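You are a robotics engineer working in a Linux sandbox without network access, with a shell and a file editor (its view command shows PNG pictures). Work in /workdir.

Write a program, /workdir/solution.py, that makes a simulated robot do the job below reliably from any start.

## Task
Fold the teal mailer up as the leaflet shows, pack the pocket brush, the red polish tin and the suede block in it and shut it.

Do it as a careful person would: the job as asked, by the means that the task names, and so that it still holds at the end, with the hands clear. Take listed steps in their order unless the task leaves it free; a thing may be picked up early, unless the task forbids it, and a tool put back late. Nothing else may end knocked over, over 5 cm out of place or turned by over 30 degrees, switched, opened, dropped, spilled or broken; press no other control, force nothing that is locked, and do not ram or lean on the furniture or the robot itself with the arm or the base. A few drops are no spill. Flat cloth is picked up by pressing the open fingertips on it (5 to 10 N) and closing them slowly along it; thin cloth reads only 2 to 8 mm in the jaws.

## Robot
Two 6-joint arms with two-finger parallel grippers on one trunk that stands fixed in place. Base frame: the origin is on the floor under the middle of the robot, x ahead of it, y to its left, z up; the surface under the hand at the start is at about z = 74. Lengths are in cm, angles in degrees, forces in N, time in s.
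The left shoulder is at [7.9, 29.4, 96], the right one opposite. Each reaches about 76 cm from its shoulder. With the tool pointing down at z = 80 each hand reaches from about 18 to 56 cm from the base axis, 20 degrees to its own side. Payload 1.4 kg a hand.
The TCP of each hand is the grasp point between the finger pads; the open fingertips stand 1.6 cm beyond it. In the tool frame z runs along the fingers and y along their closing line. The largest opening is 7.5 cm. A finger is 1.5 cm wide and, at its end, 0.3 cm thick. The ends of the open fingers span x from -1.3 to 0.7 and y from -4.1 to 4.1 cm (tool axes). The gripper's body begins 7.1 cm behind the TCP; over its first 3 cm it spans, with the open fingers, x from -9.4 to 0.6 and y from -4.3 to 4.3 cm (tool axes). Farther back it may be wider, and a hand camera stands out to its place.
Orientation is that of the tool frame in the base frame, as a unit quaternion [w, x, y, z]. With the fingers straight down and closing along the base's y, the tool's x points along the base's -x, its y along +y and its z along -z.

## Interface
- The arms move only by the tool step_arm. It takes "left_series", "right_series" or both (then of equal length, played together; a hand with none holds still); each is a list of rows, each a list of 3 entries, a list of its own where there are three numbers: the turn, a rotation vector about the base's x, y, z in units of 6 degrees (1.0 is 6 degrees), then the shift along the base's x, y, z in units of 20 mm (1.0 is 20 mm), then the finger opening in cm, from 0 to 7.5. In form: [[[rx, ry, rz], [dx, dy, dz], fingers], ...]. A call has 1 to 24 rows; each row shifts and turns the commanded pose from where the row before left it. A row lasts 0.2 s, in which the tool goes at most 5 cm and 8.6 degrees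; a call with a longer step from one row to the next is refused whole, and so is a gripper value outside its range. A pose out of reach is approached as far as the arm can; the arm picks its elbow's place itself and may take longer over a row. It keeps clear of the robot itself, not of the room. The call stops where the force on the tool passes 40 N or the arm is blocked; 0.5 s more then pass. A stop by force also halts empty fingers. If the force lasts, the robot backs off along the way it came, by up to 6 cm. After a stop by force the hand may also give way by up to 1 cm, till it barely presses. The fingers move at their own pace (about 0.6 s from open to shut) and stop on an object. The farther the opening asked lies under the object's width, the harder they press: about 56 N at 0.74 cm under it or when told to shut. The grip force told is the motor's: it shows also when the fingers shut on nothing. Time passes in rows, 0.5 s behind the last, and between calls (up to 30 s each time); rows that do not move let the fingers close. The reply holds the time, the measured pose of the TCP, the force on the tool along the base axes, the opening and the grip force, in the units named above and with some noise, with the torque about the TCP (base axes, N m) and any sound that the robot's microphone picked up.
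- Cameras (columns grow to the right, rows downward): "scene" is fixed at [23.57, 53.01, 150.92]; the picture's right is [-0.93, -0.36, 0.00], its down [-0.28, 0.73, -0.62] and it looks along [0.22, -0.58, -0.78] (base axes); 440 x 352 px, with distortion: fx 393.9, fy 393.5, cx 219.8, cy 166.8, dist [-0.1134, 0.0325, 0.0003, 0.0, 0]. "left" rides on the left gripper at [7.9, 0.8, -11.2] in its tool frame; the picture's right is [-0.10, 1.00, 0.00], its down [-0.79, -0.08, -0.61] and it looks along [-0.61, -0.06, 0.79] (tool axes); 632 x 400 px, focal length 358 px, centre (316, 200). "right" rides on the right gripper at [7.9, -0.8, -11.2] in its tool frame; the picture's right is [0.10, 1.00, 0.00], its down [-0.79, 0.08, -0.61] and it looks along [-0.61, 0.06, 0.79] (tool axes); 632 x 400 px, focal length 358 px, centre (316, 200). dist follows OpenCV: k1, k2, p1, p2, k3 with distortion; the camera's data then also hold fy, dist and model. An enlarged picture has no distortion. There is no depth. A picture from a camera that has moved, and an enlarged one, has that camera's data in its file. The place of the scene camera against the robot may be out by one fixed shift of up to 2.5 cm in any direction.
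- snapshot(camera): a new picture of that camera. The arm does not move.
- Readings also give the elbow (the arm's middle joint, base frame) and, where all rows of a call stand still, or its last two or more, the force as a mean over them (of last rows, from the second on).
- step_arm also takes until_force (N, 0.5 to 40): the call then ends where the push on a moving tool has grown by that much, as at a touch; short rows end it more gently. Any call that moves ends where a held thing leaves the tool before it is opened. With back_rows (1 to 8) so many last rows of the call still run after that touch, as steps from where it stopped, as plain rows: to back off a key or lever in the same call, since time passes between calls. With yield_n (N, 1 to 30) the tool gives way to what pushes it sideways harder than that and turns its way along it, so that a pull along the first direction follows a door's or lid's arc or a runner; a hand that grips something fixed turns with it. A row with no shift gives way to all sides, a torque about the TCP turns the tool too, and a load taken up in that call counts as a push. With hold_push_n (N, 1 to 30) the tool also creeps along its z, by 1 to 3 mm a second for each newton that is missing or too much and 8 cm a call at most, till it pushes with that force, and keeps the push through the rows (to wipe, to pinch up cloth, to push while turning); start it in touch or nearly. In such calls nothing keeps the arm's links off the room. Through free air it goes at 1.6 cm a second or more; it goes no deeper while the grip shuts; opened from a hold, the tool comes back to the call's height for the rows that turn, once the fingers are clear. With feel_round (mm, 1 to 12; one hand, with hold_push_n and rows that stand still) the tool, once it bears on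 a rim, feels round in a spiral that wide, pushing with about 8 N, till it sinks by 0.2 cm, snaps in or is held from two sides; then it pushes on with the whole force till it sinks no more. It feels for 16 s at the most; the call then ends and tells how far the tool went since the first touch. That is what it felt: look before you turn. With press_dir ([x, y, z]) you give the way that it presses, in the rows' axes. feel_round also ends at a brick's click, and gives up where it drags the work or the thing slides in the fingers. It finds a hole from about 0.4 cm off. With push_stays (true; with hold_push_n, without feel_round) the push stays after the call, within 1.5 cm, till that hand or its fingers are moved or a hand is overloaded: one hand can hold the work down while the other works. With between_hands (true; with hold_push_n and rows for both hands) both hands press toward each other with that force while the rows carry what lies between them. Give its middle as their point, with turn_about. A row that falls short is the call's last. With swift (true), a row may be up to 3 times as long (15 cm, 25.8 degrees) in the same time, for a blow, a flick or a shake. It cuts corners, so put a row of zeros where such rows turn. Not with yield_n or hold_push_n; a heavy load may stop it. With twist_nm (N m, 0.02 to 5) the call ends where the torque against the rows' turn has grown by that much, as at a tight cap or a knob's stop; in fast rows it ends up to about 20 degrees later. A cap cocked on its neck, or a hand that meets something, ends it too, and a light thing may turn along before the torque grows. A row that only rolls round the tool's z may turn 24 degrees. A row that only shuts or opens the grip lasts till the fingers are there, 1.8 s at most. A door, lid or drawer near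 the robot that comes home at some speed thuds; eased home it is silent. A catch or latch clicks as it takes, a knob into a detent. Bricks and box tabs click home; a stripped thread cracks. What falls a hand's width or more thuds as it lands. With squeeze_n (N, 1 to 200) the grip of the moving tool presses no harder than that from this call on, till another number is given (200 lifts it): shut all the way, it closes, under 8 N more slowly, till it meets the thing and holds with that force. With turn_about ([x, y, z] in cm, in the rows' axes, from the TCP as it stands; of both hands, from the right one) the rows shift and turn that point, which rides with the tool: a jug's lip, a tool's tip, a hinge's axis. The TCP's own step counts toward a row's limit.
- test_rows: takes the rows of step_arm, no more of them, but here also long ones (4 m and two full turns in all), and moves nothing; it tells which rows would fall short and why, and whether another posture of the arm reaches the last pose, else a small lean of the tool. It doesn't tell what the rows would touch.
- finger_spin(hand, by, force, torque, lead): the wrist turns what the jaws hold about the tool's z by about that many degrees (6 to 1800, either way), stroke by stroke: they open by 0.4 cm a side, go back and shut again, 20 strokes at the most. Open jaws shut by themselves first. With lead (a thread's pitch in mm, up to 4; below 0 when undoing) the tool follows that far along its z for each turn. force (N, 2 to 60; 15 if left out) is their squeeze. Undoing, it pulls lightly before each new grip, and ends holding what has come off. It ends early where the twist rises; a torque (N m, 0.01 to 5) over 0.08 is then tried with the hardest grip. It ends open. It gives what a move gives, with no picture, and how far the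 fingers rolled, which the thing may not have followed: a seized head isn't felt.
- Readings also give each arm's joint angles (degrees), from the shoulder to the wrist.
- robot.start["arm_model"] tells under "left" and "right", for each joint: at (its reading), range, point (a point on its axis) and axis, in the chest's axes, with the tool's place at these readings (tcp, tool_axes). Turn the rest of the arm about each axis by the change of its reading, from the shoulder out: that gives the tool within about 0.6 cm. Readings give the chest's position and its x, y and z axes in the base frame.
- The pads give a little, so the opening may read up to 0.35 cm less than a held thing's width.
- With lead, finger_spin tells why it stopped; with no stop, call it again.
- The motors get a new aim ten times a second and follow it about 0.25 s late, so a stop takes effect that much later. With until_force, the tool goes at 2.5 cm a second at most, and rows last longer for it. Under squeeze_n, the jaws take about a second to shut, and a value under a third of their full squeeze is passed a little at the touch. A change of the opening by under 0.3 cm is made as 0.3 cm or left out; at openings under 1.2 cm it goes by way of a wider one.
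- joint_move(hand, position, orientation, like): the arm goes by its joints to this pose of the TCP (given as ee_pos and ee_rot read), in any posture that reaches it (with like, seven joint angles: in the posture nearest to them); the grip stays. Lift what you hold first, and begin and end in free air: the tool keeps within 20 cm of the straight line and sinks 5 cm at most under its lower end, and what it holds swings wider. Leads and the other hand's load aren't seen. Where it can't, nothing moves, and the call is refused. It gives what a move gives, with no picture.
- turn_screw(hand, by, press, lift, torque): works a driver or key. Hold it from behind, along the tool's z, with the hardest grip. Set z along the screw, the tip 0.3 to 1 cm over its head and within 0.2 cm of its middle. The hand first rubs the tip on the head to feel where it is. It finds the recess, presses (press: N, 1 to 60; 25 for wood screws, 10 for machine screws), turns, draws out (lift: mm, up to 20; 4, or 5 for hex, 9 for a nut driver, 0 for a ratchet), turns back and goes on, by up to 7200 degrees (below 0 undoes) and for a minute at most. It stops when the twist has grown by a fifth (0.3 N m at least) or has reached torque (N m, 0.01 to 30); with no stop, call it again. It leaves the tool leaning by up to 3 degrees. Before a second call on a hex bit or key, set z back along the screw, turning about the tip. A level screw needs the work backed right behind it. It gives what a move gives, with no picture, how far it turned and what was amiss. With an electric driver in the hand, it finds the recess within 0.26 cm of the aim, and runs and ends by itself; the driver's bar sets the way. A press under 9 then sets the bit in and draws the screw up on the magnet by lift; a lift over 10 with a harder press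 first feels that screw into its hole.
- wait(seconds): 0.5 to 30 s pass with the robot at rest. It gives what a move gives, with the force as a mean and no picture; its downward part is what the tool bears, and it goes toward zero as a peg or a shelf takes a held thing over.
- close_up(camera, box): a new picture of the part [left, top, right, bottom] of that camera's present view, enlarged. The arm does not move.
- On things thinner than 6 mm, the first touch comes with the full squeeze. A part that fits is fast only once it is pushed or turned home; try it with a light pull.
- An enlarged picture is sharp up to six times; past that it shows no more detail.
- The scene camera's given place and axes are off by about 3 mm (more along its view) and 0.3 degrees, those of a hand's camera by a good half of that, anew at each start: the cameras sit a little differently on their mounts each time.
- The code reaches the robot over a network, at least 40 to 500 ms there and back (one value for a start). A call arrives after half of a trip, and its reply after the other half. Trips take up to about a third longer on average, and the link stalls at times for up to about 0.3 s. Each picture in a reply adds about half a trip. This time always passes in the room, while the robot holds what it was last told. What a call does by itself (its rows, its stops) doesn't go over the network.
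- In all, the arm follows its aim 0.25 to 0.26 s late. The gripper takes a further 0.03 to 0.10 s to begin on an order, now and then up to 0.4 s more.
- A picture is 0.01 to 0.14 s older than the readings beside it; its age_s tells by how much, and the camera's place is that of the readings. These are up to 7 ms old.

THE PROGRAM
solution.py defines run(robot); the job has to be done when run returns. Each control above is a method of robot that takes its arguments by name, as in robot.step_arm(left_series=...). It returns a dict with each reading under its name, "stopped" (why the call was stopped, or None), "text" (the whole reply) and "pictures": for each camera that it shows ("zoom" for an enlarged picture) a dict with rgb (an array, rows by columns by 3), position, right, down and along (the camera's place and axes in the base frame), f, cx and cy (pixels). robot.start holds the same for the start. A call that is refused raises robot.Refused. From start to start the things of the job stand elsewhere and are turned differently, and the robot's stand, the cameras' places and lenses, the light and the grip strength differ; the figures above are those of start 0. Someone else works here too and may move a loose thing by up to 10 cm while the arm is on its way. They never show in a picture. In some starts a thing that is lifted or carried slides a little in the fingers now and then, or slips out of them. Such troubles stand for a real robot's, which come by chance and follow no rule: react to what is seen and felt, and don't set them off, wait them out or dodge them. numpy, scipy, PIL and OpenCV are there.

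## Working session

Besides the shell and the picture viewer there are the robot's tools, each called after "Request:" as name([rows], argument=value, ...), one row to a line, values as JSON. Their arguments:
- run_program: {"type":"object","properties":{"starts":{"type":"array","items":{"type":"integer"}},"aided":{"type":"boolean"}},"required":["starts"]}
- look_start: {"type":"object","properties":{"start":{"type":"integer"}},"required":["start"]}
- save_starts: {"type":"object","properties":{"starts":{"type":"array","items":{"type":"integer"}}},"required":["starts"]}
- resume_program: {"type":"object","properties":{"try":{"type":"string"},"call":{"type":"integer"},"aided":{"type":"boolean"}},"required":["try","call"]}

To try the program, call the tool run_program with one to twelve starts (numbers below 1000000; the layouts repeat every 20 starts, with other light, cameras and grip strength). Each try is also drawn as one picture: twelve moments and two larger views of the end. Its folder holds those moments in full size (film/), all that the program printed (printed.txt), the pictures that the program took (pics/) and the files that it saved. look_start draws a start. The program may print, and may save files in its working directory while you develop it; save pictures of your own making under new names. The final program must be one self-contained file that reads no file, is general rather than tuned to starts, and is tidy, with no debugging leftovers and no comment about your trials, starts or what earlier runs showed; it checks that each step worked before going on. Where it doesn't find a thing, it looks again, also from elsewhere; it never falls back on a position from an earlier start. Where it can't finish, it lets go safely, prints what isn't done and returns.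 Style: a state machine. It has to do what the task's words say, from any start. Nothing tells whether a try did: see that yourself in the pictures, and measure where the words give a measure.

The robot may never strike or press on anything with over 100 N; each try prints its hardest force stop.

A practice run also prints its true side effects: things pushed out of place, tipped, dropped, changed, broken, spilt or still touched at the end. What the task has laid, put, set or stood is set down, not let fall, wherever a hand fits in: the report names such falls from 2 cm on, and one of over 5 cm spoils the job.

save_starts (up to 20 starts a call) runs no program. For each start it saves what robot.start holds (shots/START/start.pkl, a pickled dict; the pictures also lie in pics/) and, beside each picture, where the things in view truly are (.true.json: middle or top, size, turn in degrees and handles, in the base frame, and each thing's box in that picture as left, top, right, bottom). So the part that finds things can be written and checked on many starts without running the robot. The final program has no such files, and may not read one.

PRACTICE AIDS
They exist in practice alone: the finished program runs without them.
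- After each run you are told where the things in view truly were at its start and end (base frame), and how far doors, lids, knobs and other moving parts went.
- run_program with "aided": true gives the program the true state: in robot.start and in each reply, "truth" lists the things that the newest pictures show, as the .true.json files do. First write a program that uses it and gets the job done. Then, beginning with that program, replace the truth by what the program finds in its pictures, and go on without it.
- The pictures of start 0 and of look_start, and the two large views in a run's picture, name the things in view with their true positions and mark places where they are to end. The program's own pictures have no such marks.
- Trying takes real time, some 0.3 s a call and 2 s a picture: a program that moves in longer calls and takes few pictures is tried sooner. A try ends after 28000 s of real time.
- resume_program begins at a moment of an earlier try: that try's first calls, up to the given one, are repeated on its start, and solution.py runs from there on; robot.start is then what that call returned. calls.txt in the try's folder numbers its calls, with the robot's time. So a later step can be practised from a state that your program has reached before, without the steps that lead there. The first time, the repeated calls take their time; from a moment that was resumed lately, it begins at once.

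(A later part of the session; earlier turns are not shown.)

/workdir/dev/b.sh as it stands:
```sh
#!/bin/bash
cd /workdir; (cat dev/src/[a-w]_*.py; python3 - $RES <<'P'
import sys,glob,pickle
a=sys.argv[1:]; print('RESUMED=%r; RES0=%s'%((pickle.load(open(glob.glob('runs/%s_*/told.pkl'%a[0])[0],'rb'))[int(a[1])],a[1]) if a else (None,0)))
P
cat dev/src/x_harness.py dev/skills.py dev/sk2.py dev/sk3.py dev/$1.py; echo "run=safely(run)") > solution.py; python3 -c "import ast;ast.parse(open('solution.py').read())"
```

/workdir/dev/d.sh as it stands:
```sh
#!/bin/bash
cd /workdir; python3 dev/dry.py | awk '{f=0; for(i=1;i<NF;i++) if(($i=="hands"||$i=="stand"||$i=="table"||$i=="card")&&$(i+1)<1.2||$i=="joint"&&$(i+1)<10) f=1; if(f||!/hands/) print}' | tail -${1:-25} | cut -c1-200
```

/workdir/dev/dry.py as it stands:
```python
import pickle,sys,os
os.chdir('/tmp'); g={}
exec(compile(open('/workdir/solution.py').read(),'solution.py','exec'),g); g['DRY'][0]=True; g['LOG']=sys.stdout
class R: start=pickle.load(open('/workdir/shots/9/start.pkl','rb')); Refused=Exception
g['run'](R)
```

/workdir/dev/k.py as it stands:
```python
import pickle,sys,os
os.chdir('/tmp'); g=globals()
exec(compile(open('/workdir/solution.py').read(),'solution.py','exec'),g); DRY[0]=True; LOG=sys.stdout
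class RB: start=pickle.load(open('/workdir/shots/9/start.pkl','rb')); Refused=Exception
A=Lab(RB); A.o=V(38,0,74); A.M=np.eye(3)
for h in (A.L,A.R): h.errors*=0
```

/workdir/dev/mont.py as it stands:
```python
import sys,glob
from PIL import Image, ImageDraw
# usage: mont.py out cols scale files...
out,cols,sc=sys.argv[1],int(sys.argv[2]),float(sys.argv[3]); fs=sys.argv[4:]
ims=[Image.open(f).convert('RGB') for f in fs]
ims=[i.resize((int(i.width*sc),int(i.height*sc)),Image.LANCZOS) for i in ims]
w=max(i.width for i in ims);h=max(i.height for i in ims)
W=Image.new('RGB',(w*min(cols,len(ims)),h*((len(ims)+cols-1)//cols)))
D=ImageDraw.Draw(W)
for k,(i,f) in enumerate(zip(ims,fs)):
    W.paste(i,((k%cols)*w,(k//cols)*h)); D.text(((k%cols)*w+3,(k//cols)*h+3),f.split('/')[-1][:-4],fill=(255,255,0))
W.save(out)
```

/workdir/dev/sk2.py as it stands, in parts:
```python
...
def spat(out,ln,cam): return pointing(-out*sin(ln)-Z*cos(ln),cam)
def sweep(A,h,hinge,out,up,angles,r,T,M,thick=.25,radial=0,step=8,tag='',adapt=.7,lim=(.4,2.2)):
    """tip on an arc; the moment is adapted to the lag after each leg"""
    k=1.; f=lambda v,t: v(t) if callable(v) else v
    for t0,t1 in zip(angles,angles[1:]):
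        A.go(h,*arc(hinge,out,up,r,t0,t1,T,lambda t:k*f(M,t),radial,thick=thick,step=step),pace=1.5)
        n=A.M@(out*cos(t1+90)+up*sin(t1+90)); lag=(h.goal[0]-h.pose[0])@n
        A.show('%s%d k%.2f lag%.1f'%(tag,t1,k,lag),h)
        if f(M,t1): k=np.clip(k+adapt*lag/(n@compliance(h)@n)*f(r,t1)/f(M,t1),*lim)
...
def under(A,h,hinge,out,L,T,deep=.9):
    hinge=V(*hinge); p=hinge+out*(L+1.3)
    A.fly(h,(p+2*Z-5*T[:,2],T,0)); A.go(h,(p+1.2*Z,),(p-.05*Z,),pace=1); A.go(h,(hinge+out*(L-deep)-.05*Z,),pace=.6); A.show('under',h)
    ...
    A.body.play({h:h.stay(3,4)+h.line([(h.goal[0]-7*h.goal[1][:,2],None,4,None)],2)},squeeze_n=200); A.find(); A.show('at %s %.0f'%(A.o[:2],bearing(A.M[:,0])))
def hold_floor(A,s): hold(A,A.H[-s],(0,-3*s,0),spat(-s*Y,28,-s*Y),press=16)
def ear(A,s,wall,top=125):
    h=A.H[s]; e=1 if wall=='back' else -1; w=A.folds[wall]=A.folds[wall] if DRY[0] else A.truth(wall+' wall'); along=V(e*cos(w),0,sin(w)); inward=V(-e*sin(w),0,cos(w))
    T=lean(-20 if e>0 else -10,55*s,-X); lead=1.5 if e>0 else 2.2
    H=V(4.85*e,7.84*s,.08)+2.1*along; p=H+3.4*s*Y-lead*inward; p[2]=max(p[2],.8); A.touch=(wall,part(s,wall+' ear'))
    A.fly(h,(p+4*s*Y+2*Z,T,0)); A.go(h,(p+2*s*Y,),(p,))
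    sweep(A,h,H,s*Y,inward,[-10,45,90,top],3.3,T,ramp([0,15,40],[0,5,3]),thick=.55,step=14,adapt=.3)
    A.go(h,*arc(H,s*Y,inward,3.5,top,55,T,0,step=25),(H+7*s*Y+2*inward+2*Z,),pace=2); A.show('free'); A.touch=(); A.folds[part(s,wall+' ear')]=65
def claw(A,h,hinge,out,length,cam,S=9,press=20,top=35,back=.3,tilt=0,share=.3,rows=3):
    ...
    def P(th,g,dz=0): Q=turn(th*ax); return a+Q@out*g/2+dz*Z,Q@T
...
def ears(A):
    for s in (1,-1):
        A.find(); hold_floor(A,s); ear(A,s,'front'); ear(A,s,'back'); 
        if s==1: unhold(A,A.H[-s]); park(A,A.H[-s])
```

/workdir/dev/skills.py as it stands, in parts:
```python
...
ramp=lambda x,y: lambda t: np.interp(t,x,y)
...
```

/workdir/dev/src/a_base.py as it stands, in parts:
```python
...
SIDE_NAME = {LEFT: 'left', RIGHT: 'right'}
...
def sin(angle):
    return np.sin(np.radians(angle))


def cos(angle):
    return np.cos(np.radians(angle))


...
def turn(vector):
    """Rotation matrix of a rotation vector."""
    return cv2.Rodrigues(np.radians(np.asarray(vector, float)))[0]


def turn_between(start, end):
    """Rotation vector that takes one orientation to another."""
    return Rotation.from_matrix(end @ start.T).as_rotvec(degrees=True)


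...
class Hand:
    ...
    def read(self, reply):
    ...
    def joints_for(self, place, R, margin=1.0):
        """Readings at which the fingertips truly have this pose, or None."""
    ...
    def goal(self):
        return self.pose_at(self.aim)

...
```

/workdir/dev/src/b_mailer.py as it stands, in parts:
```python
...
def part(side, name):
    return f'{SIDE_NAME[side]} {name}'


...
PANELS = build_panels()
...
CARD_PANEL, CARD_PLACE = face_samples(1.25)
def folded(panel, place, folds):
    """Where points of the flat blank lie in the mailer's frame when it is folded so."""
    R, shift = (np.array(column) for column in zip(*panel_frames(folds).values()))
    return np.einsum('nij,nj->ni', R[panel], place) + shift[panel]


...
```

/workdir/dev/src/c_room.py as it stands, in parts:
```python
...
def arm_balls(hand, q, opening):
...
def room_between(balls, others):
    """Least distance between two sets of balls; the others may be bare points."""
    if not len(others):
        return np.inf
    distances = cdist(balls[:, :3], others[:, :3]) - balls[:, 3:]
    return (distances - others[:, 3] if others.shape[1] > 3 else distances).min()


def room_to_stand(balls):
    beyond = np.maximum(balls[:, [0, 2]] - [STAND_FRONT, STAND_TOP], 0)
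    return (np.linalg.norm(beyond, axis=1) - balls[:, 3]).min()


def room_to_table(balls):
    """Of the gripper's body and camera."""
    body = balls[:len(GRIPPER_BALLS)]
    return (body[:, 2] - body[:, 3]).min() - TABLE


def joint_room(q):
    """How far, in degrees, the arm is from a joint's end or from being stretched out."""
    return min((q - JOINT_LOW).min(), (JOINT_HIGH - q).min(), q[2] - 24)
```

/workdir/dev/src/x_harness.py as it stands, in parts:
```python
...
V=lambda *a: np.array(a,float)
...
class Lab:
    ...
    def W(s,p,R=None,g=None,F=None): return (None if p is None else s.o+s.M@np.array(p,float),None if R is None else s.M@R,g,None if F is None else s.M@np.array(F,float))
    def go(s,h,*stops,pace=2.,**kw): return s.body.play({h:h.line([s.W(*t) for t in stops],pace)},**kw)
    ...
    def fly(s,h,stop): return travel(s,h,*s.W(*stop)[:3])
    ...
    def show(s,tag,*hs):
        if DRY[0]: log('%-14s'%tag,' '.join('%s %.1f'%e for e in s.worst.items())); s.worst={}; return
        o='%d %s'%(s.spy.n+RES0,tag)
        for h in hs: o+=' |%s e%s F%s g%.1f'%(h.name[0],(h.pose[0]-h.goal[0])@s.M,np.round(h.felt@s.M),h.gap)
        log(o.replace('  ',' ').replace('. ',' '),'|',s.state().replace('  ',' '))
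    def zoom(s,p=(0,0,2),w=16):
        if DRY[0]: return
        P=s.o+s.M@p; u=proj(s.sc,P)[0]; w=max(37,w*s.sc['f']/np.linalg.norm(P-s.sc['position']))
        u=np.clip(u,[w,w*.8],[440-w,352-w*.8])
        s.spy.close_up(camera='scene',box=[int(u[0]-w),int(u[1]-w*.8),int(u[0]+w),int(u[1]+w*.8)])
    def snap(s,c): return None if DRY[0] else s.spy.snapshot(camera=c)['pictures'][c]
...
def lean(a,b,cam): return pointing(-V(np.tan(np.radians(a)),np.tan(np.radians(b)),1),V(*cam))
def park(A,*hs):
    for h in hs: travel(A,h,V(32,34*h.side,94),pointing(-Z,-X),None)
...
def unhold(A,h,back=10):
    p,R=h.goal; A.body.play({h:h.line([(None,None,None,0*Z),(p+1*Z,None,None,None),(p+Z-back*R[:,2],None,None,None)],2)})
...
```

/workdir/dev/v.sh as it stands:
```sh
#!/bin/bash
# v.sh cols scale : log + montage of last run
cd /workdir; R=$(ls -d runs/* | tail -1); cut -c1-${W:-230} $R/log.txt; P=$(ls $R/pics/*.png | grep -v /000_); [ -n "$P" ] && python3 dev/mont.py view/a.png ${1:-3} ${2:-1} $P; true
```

```bash
cd /workdir && cat > dev/sk3.py <<'E'
def ramp3(x,T): return lambda t: turn(turn_between(*T)*np.interp(t,x,[0,1]))@T[0]
def roll(A,s):
    h=A.H[s]; T=spat(s*Y,55,-X); P=lambda b,z,a=0: V(a,b*s,z)
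    under(A,h,(0,13.77*s,0),s*Y,5.05,T,deep=.7); A.touch=[n for n in PANELS if SIDE_NAME[s] in n and 'wing' not in n]
    A.go(h,(P(17.6,1.7),None,None,P(-1.5,1.5)),(P(16.8,2.6),None,None,P(-1.5,1.5)),(P(15.6,2.3),None,None,P(-2.5,1.)),(P(14.9,2.2),None,None,P(-2.5,1.5)),pace=.7); A.show('wedged',h)
    sweep(A,h,P(8.08,.1),s*Y,Z,[17,40,70,100],7.1,T,ramp([20,40,70,100],[14,10,10,14]),thick=0,adapt=.4)
    J=lean(-28,0,-X); k=np.sign(J[:,1]@P(-1,0)); h.finger=0
    tip=lambda b,z,g,T=J,F=P(0,0): (P(b,z,-.3)-k*g/2*T[:,1],T,g,F)
    A.go(h,tip(9.5,7.6,0,lean(-15,35*s,-X)),tip(10.8,8.5,0),tip(10.8,8.5,7.5),pace=1); A.show('jaws',h); h.finger=k*3.75
    for pts in (((8,8.8,P(-2,0)),(5.8,8.2,P(-2,-1))),((4.3,6.2,P(-1,-2)),),((4.5,4,P(0,-2.3)),),((5.1,2.4,P(1,-2)),)):
        A.go(h,*[tip(b,z,7.5,F=F) for b,z,F in pts],pace=1); A.show(str(pts[-1][:2]),h)
    h.finger=0
    A.go(h,(P(8.2,2,-.3),J,5,P(0,-1)),(None,),(P(7.2,1.6,-.3),J,2.6,P(0,0)),(None,),(None,),squeeze_n=10); A.show('gap',h)
    A.folds.update({part(s,n):90 for n in ('outer','top','inner','front ear','back ear')})
def ears_down(A,s,c=.6):
    h=A.H[s]; T=turn(-8*s*Z)@lean(0,47*s,-s*Y); h.finger=0; P=lambda a,z:V(a,7*s,z+.44)
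    A.fly(h,(P(c,9)+3*s*Y,T,7.5)); A.touch=tuple(PANELS); A.go(h,(P(c,6),),(P(c,5.05),None,None,-5*Z),pace=1); A.show('on ears',h); A.zoom((0,8*s,3),9)
    for k in (.33,.66,1):
        A.go(h,*[(P(c*(1-u),np.interp(u,[0,.5,1],[5.05,4.7,4.0])),None,7.5-5.2*u,-(7+9*u)*Z) for u in (k-.22,k-.11,k)],pace=1); A.show('down %.1f'%k,h)
    A.snap('scene'); A.show('walls'); A.zoom((0,0,3),14)
def lock(A,s):
    h=A.H[s]; P=lambda b,z,a=-.3: V(a,b*s,z)
    A.go(h,(P(7.6,2.4),None,1.2),(None,),(P(7.85,2.4),None,0),(None,),(None,),(None,),squeeze_n=8); A.show('squeezed',h)
    A.go(h,(P(7.85,2.),None,0,-6*Z),(P(7.85,1.6),None,0,-10*Z),pace=.3,squeeze_n=8); A.show('dragged',h); A.zoom((0,8*s,3),9)
    A.go(h,(None,None,0,0*Z),(None,None,2.5),(None,),(None,),squeeze_n=200); A.show('open',h)
    A.go(h,(P(7.85,2.2)-9*(A.M.T@h.goal[1])[:,2],)); A.show('free'); A.touch=()
E
cat > dev/x14.py <<'E'
def run(robot):
    A=Lab(robot); A.folds.update(front=71,back=62); s=-1; h=A.R
    if DRY[0]: A.o=V(37.3,.4,74); A.M=np.eye(3); park(A,A.R)
    park(A,A.L); claw(A,h,(-3,13.77*s,0),s*Y,5.0,-X,tilt=10)
    ears(A); roll(A,s); unhold(A,A.L); A.show('holder off',h); ears_down(A,-s); lock(A,s); park(A,h); A.zoom((0,0,3),14); unhold(A,A.L); park(A,A.L); A.show('end'); A.zoom((0,0,3),14)
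E
sed -i "s/def ear(A,s,wall,top=125)/def ear(A,s,wall,top=115)/; s/def hold_floor(A,s): hold(A,A.H\[-s\],(0,-3\*s,0),spat(-s\*Y,28,-s\*Y),press=16)/def hold_floor(A,s): hold(A,A.H[-s],(0,-4*s,0),spat(-s*Y,28,-s*Y),press=16)/" dev/sk2.py
dev/b.sh x14; dev/d.sh
```

```text
45 k1.00 lag0.0 hands 12.6 stand -0.1 table 2.9 card 6.4 joint 19.6 lead -0.8
115 k1.00 lag0.0 hands 9.1 stand 9.2 table 5.0 card 1.0 joint 35.0 lead -0.2
45 k1.00 lag0.0 hands 12.6 stand -0.1 table 2.9 card 6.4 joint 27.0 lead -0.8
115 k1.00 lag0.0 hands 9.1 stand 9.2 table 5.0 card 1.0 joint 39.5 lead -0.2
walls          
free           hands 9.2 stand 0.7 table 8.9 card 99.0 joint 49.8 lead -0.0
end            hands 14.2 stand 3.9 table 3.6 card 0.2 joint 14.0 lead -5.9
```

```bash
cd /workdir && sed -i "s/T=lean(-20 if e>0 else -10,55\*s,-X)/T=lean(-20 if e>0 else 0,55*s,-X)/" dev/sk2.py && RES="048 65" dev/b.sh x14
```

```text
(no output)
```

Request:
resume_program(try="048_start9", call=65, aided=true)

```text
start 9: the program ran to its end; ended at 304 s after 74 calls; force stops 0; side effects: none; picture: runs/054_start9/film.png
truly, at the start (base frame, cm): teal mailer middle [41.1, -4.5, 74.1], turned -112.0 degrees; pocket brush middle [53.4, 19.4, 75.0], turned -10.0 degrees; teal mailer inside top [41.5, -4.6, 74.2], turned -112.0 degrees; red polish tin middle [65.1, -39.6, 74.9], turned 12.0 degrees; suede block middle [43.8, -28.6, 74.9], turned 52.0 degrees; teal mailer front wall middle [34.3, -1.7, 74.1], turned to 0.0 degrees (shut 90.0, open 0.0); teal mailer right inner wall middle [34.9, -19.5, 74.1], turned to -0.0 degrees (shut 90.0, open 0.0); teal mailer left front ear middle [38.2, 7.5, 74.1], turned to -0.0 degrees (shut 90.0, open 0.0); teal mailer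 right wall top middle [36.0, -17.0, 74.1], turned to -0.0 degrees (shut 90.0, open 0.0); teal mailer right outer wall middle [37.0, -14.4, 74.1], turned to -0.0 degrees (shut 90.0, open 0.0); teal mailer right front ear middle [30.6, -10.9, 74.1], turned to -0.0 degrees (shut 90.0, open 0.0); teal mailer right back ear middle [44.1, -16.4, 74.1], turned to 0.0 degrees (shut 90.0, open 0.0); teal mailer left outer wall middle [45.2, 5.4, 74.1], turned to -0.0 degrees (shut 90.0, open 0.0); teal mailer left wall top middle [46.3, 8.0, 74.1], turned to -0.0 degrees (shut 90.0, open 0.0); teal mailer right lid wing middle [51.4, -18.6, 74.1], turned to 0.0 degrees (shut 90.0, open 0.0); teal mailer left inner wall middle [47.3, 10.6, 74.1], turned to -0.0 degrees (shut 90.0, open 0.0)
truly, at the end (base frame, cm): teal mailer middle [35.7, -0.8, 74.1], turned -90.0 degrees; pocket brush middle [53.4, 19.4, 75.0], turned -10.0 degrees; red polish tin middle [65.1, -39.6, 74.9], turned 12.0 degrees; suede block middle [43.8, -28.6, 74.9], turned 52.0 degrees; teal mailer right wall top middle [35.7, -12.3, 78.3], turned to 22.5 degrees (shut 90.0, open 0.0); teal mailer left inner wall middle [35.7, 15.5, 74.1], turned to 0.0 degrees (shut 90.0, open 0.0); teal mailer right inner wall middle [35.7, -10.3, 80.0], turned to 72.9 degrees (shut 90.0, open 0.0); teal mailer left wall top middle [35.7, 12.8, 74.1], turned to 0.1 degrees (shut 90.0, open 0.0); teal mailer right front ear middle [31.4, -9.4, 77.1], turned to 65.8 degrees (shut 90.0, open 0.0); teal mailer right outer wall middle [35.7, -10.5, 76.1], turned to 49.8 degrees (shut 90.0, open 0.0); teal mailer right lid wing middle [46.2, -9.9, 82.4], turned to 0.1 degrees (shut 90.0, open 0.0); teal mailer left front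 ear middle [31.1, 8.4, 77.0], turned to 51.4 degrees (shut 90.0, open 0.0); teal mailer right back ear middle [40.4, -9.6, 77.1], turned to 62.3 degrees (shut 90.0, open 0.0); teal mailer left lid wing middle [46.2, 8.4, 82.4], turned to 0.1 degrees (shut 90.0, open 0.0); teal mailer left outer wall middle [35.7, 9.9, 74.1], turned to -0.0 degrees (shut 90.0, open 0.0); teal mailer left back ear middle [41.0, 8.8, 76.7], turned to 32.5 degrees (shut 90.0, open 0.0)
truly, parts that move: teal mailer front wall turns from 90 (shut) to 0 (open) degrees: 0 at the start, 0 to 73.6 on the way, 61.9 at the end; teal mailer right inner wall turns from 90 (shut) to 0 (open) degrees: -0 at the start, -0 to 121.5 on the way, 72.9 at the end; teal mailer left front ear turns from 90 (shut) to 0 (open) degrees: -0 at the start, -2.5 to 114.6 on the way, 51.4 at the end; teal mailer right wall top turns from 90 (shut) to 0 (open) degrees: -0 at the start, -0.7 to 44.2 on the way, 22.5 at the end; teal mailer right outer wall turns from 90 (shut) to 0 (open) degrees: -0 at the start, -0.1 to 97.8 on the way, 49.8 at the end; teal mailer right front ear turns from 90 (shut) to 0 (open) degrees: -0 at the start, -1.4 to 114.5 on the way, 65.8 at the end; teal mailer right back ear turns from 90 (shut) to 0 (open) degrees: 0 at the start, -0.1 to 107.9 on the way, 62.3 at the end; teal mailer left outer wall turns from 90 (shut) to 0 (open) degrees: -0 at the start, -0 to 2.4 on the way, -0 at the end
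```

```bash
cd /workdir && dev/v.sh 3 .8 | grep -vE "^[0-9]+ (45|90|40|70) k" | sed 's/M \[[- 0.1]*\] y0 t0//'
```

```text
70 claw d5.30 5.07 |  BW=62 FW=71
71  11 g5.03 |  BW=62 FW=71 RIW=12
72  23 g5.00 |  BW=62 FW=71 RIW=23 RWT=3
73  35 g4.70 |  BW=62 FW=71 RIW=37
74 let go |  BW=62 FW=71 RIW=13
77 hold |r e[-0.6 -0.2 -0.3] F[ 0  0 -16.] g0.0 |  BW=62 FW=71 RIW=13
82 115 k0.59 lag-0.1 |l e[-0.2 -0 -0.2] F[ 0 -2 -1.] g0.0 |  BW=62 FW=66 LFE=115
83 free |  BW=62 FW=66 LFE=57 RIW=13
88 115 k0.59 lag0.0 |l e[-0.2 -0 -0.1] F[ 0 -2 -2.] g0.0 |  BW=58 FW=66 LBE=113 LFE=57
89 free |  BW=58 FW=66 LBE=57
94 hold |l e[-0.4 0.6 -0.1] F[ 0 -2 -20.] g0.0 |  BW=58 FW=66 LBE=57 LFE=57
99 115 k0.67 lag-0.2 |r e[-0.3 0.1 -0.1] F[ 0 1 -0.] g0.0 |  BW=58 FW=64 LBE=57 LFE=57 RFE=114 RIW=13
100 free |  BW=58 FW=64 LBE=57 LFE=57 RFE=58 RIW=13
105 115 k0.62 lag-0.0 |r e[-0.1 -0 -0.2] F[ 1 2 -1.] g0.0 |  BW=59 FW=64 LBE=57 LFE=57 RBE=108 RFE=58
106 free |  BW=58 FW=64 LBE=57 LFE=57 RBE=54 RIW=13
109 under |r e[0 0.1 0.3] F[1 1 0.] g0.0 |  BW=58 FW=64 LBE=57 LFE=57 RBE=54 RFE=58 RIW=14
110 wedged |r e[-0.1 0.7 0.6] F[1 1 2.] g0.0 |  BW=58 FW=64 LBE=57 LFE=57 RBE=54 RFE=58 RIW=22 ROW=21 RWT=6
113 100 k0.55 lag-0.1 |r e[-0.3 0.1 -0.2] F[ 1 2 -1.] g0.0 |  BW=54 FW=61 LBE=57 LFE=57 RBE=98 RFE=100 RIW=22 ROW=95 RWT=7
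114 jaws |r e[-0  0.1 -0.1] F[ 2 1 -4.] g7.5 |  BW=53 FW=61 LBE=57 LFE=57 RBE=76 RFE=78 RIW=21 ROW=69 RWT=5
115 (5.8, 8.2) |r e[-0  0.5 -0.1] F[ 0 1 -2.] g7.5 |  BW=53 FW=61 LBE=57 LFE=57 RBE=99 RFE=101 RIW=33 ROW=96 RWT=12
116 (4.3, 6.2) |r e[-0.1 0.2 -0.3] F[ 1 1 -3.] g7.5 |  BW=54 FW=61 LBE=57 LFE=57 RBE=103 RFE=106 RIW=50 ROW=98 RWT=34
117 (4.5, 4) |r e[0.3 0.5 0.5] F[ 2  2 -10.] g7.5 |  BW=53 FW=61 LBE=57 LFE=57 RBE=101 RFE=104 RIW=83 ROW=97 RWT=23
118 (5.1, 2.4) |r e[0.6 0.8 0.8] F[ 4  2 -14.] g7.5 |  BW=53 FW=61 LBE=57 LFE=57 RBE=89 RFE=89 RIW=111 ROW=90 RWT=14
119 gap |r e[0.6 1 0.3] F[ 1 -1 -3.] g5.4 |  BW=54 FW=61 LBE=57 LFE=57 RBE=86 RFE=87 RIW=92 ROW=85 RWT=24
120 holder off |r e[0.5 1 0.3] F[ 1 -1 -3.] g4.9 | M [ 0. -0.1 0.2] y0 t1 BW=54 FW=61 LBE=57 LFE=57 RBE=87 RFE=87 RIW=103 ROW=86 RWT=14
123 on ears |l e[-0.2 0.1 -0.2] F[ 0 -1 -5.] g7.5 | M [-0.1 -0.7 0.2] y0 t0 BW=55 FW=62 LBE=53 LFE=56 RBE=87 RFE=88 RIW=110 ROW=87 RWT=8
125 down 0.3 |l e[ 0.6 0.5 -0.5] F[ -1 -3 -10.] g5.8 | M [-0.3 -0.9 0.1] y1 t0 BW=55 FW=62 LBE=41 LFE=56 RBE=88 RFE=88 RIW=111 ROW=87 RWT=8
126 down 0.7 |l e[-1.1 1.8 -4.2] F[-1 -1 -4.] g4.1 | M [-0.8 -1.  0.1] y2 t0 FW=62 LBE=23 LFE=52 RBE=88 RFE=89 RIW=118 ROW=89 RWT=13
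127 down 1.0 |l e[-0.7 1.8 -3.9] F[-2 -1 -8.] g2.3 | M [-1.1 -1.  0.1] y3 t0 FW=62 LBE=24 LFE=51 RBE=89 RFE=89 RIW=120 ROW=89 RWT=24
128 walls | M [-1.1 -1.  0.1] y3 t0 FW=62 LBE=24 LFE=51 RBE=89 RFE=89 RIW=119 ROW=89 RWT=26
130 squeezed |r e[-0.1 -0.1 -0.1] F[ 2 1 -2.] g2.5 | M [-1.1 -1.  0.4] y3 t2 FW=62 LBE=24 LFE=51 LOW=2 RBE=90 RFE=89 RIW=120 ROW=90 RWT=35
131 dragged |r e[-0.7 -0.3 -0.8] F[ 1  0 -12.] g2.0 | M [-1.3 -1.  0.1] y2 t0 FW=62 LBE=24 LFE=51 RBE=90 RFE=90 RIW=121 ROW=90 RWT=43
133 open |r e[-0.5 -0.3 -0.8] F[ 1 0 -2.] g2.5 | M [-1.2 -1.1 0.1] y2 t0 FW=62 LBE=24 LFE=51 RBE=90 RFE=90 RIW=122 ROW=90 RWT=39
134 free | M [-1.6 -1.  0.1] y0 t0 FW=62 LBE=28 LFE=51 RFE=66 RIW=73 ROW=50 RWT=22
138 end | M [-1.6 -1.1 0.1] y0 t0 LFE=51 RBE=62 RFE=66 RIW=73 ROW=50 RWT=22
```

View /workdir/view/a.png

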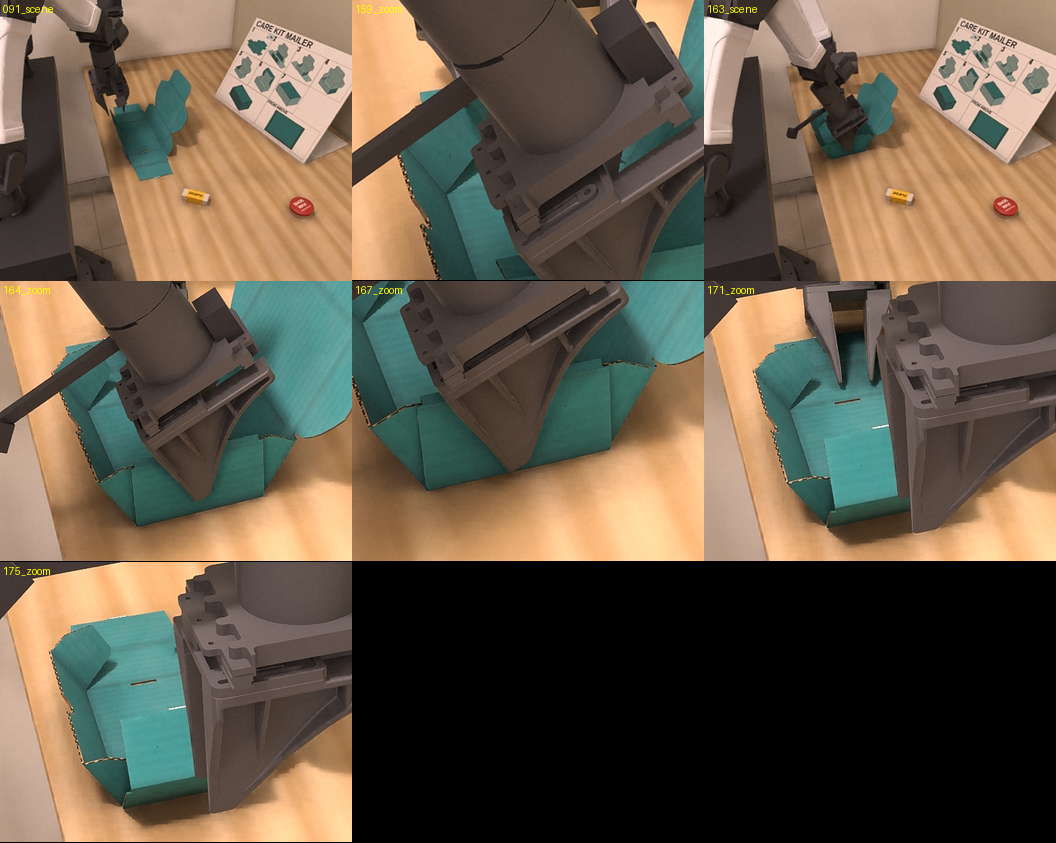

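```bash
cd /workdir
cat > /tmp/k1.py <<'E'
exec(open('/workdir/dev/k.py').read())
A.o=V(40,0,74); h=A.L; o=A.R; s=1
hold_=arm_balls(o,o.joints_for(*A.W(V(-4.85,-5.6,1.1),lean(0,-20,-Y))[:2]),0)
def TT(al,la,ro): return turn(-al*Y)@lean(0,la,-X)@turn(ro*Z)
print(TT(0,40,90)[:,0])
for th in (-50,0,45,90,125,150,168):
    A.folds={'back':90,'front':90,'left back ear':th,'left front ear':95}
    card=A.card(skip=('left back ear',)); P=folded(CARD_PANEL,CARD_PLACE,A.folds); ear=A.o+P[CARD_PANEL==list(PANELS).index('left back ear')]
    rad=lambda t: Y*cos(t)-X*sin(t); p=V(4.85,7.84,1.1)+3.4*rad(th)+.55*rad(th-90); out=[]
    for al,la,ro in itertools.product(range(-10,45,5),range(10,65,5),range(-30,121,15)):
        T=TT(al,la,ro); q=h.joints_for(*A.W(p,T)[:2])
        if q is None or joint_room(q)<12: continue
        B=arm_balls(h,q,0); up=B[np.linalg.norm(B[:,:3]-A.o-p,axis=1)>2.2]
        c=(room_between(B,hold_)-1,room_to_stand(B),room_to_table(B),room_between(B,card)+.7,room_between(up,ear)+1.5)
        out.append((min(c),al,la,ro,np.array(c)))
    out.sort(key=lambda e:-e[0]); print(th)
    for ro in (0,30,60,90): print('  ',next((e[1:] for e in out if e[3]==ro),None))
E
python3 /tmp/k1.py
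```

```text
[-0.   0.8 -0.6]
-50
   (5, 55, 0, array([15.8, 18.8,  2.7,  3.8,  2.2]))
   (-10, 60, 30, array([15.9, 18.7,  2.2,  3.9,  2.2]))
   (-10, 50, 60, array([14.5, 20. ,  2.3,  3.6,  2.1]))
   (-10, 45, 90, array([11.3, 21. ,  2. ,  1.3,  1.4]))
0
   (-10, 45, 0, array([15.5, 18.8,  2.9,  4. ,  2.7]))
   (-10, 55, 30, array([15.6, 19.1,  3. ,  4.1,  2.6]))
   (-10, 50, 60, array([14.3, 21.1,  2.3,  3.3,  2.3]))
   (40, 35, 90, array([7.6, 9.2, 3.4, 2.9, 2.1]))
45
   (0, 50, 0, array([13.9, 14.4,  3.5,  3.7,  3.3]))
   (-5, 55, 30, array([14. , 16. ,  3.2,  3.4,  3.3]))
   (40, 10, 60, array([ 1.7, 10.6,  5.2,  2.3,  1.6]))
   (40, 35, 90, array([6.9, 7. , 3.4, 2.4, 1.9]))
90
   (0, 55, 0, array([11.8, 13.1,  2.6,  2.4,  3.2]))
   (-10, 60, 30, array([11.9, 14.9,  2.2,  1.9,  2.9]))
   (35, 35, 60, array([ 4.5, 10. ,  1.7,  1.6,  1.6]))
   (15, 45, 90, array([ 6.4, 14.9,  2. ,  1.9,  1.7]))
125
   (0, 60, 0, array([10.5, 13.3,  1.8,  1.3,  1.9]))
   (35, 20, 30, array([1.1, 9.4, 3.6, 1. , 1.3]))
   (25, 30, 60, array([ 1.3, 14.5,  4.1,  1.1,  1.4]))
   (15, 45, 90, array([ 4.4, 15. ,  2. ,  1.4,  1.9]))
150
   (40, 15, 0, array([2.3, 7.8, 3.1, 0.8, 1.7]))
   (40, 30, 30, array([ 1.9, 11. ,  1.1,  0.9,  1.9]))
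   (30, 35, 60, array([ 1.2, 13. ,  2.4,  1.2,  1.8]))
   (20, 35, 90, array([ 1.5, 14.7,  4.5,  1.4,  2. ]))
168
   (-10, 60, 0, array([10.3, 16.5,  0.4,  0.2,  1.2]))
   (40, 25, 30, array([ 0.7, 11.4,  1.8,  0.1,  1.7]))
   (40, 35, 60, array([ 0.9, 10. ,  1. ,  1.1,  2.3]))
   (30, 45, 90, array([ 2.9, 11.1,  1.6,  1.5,  2.6]))
```

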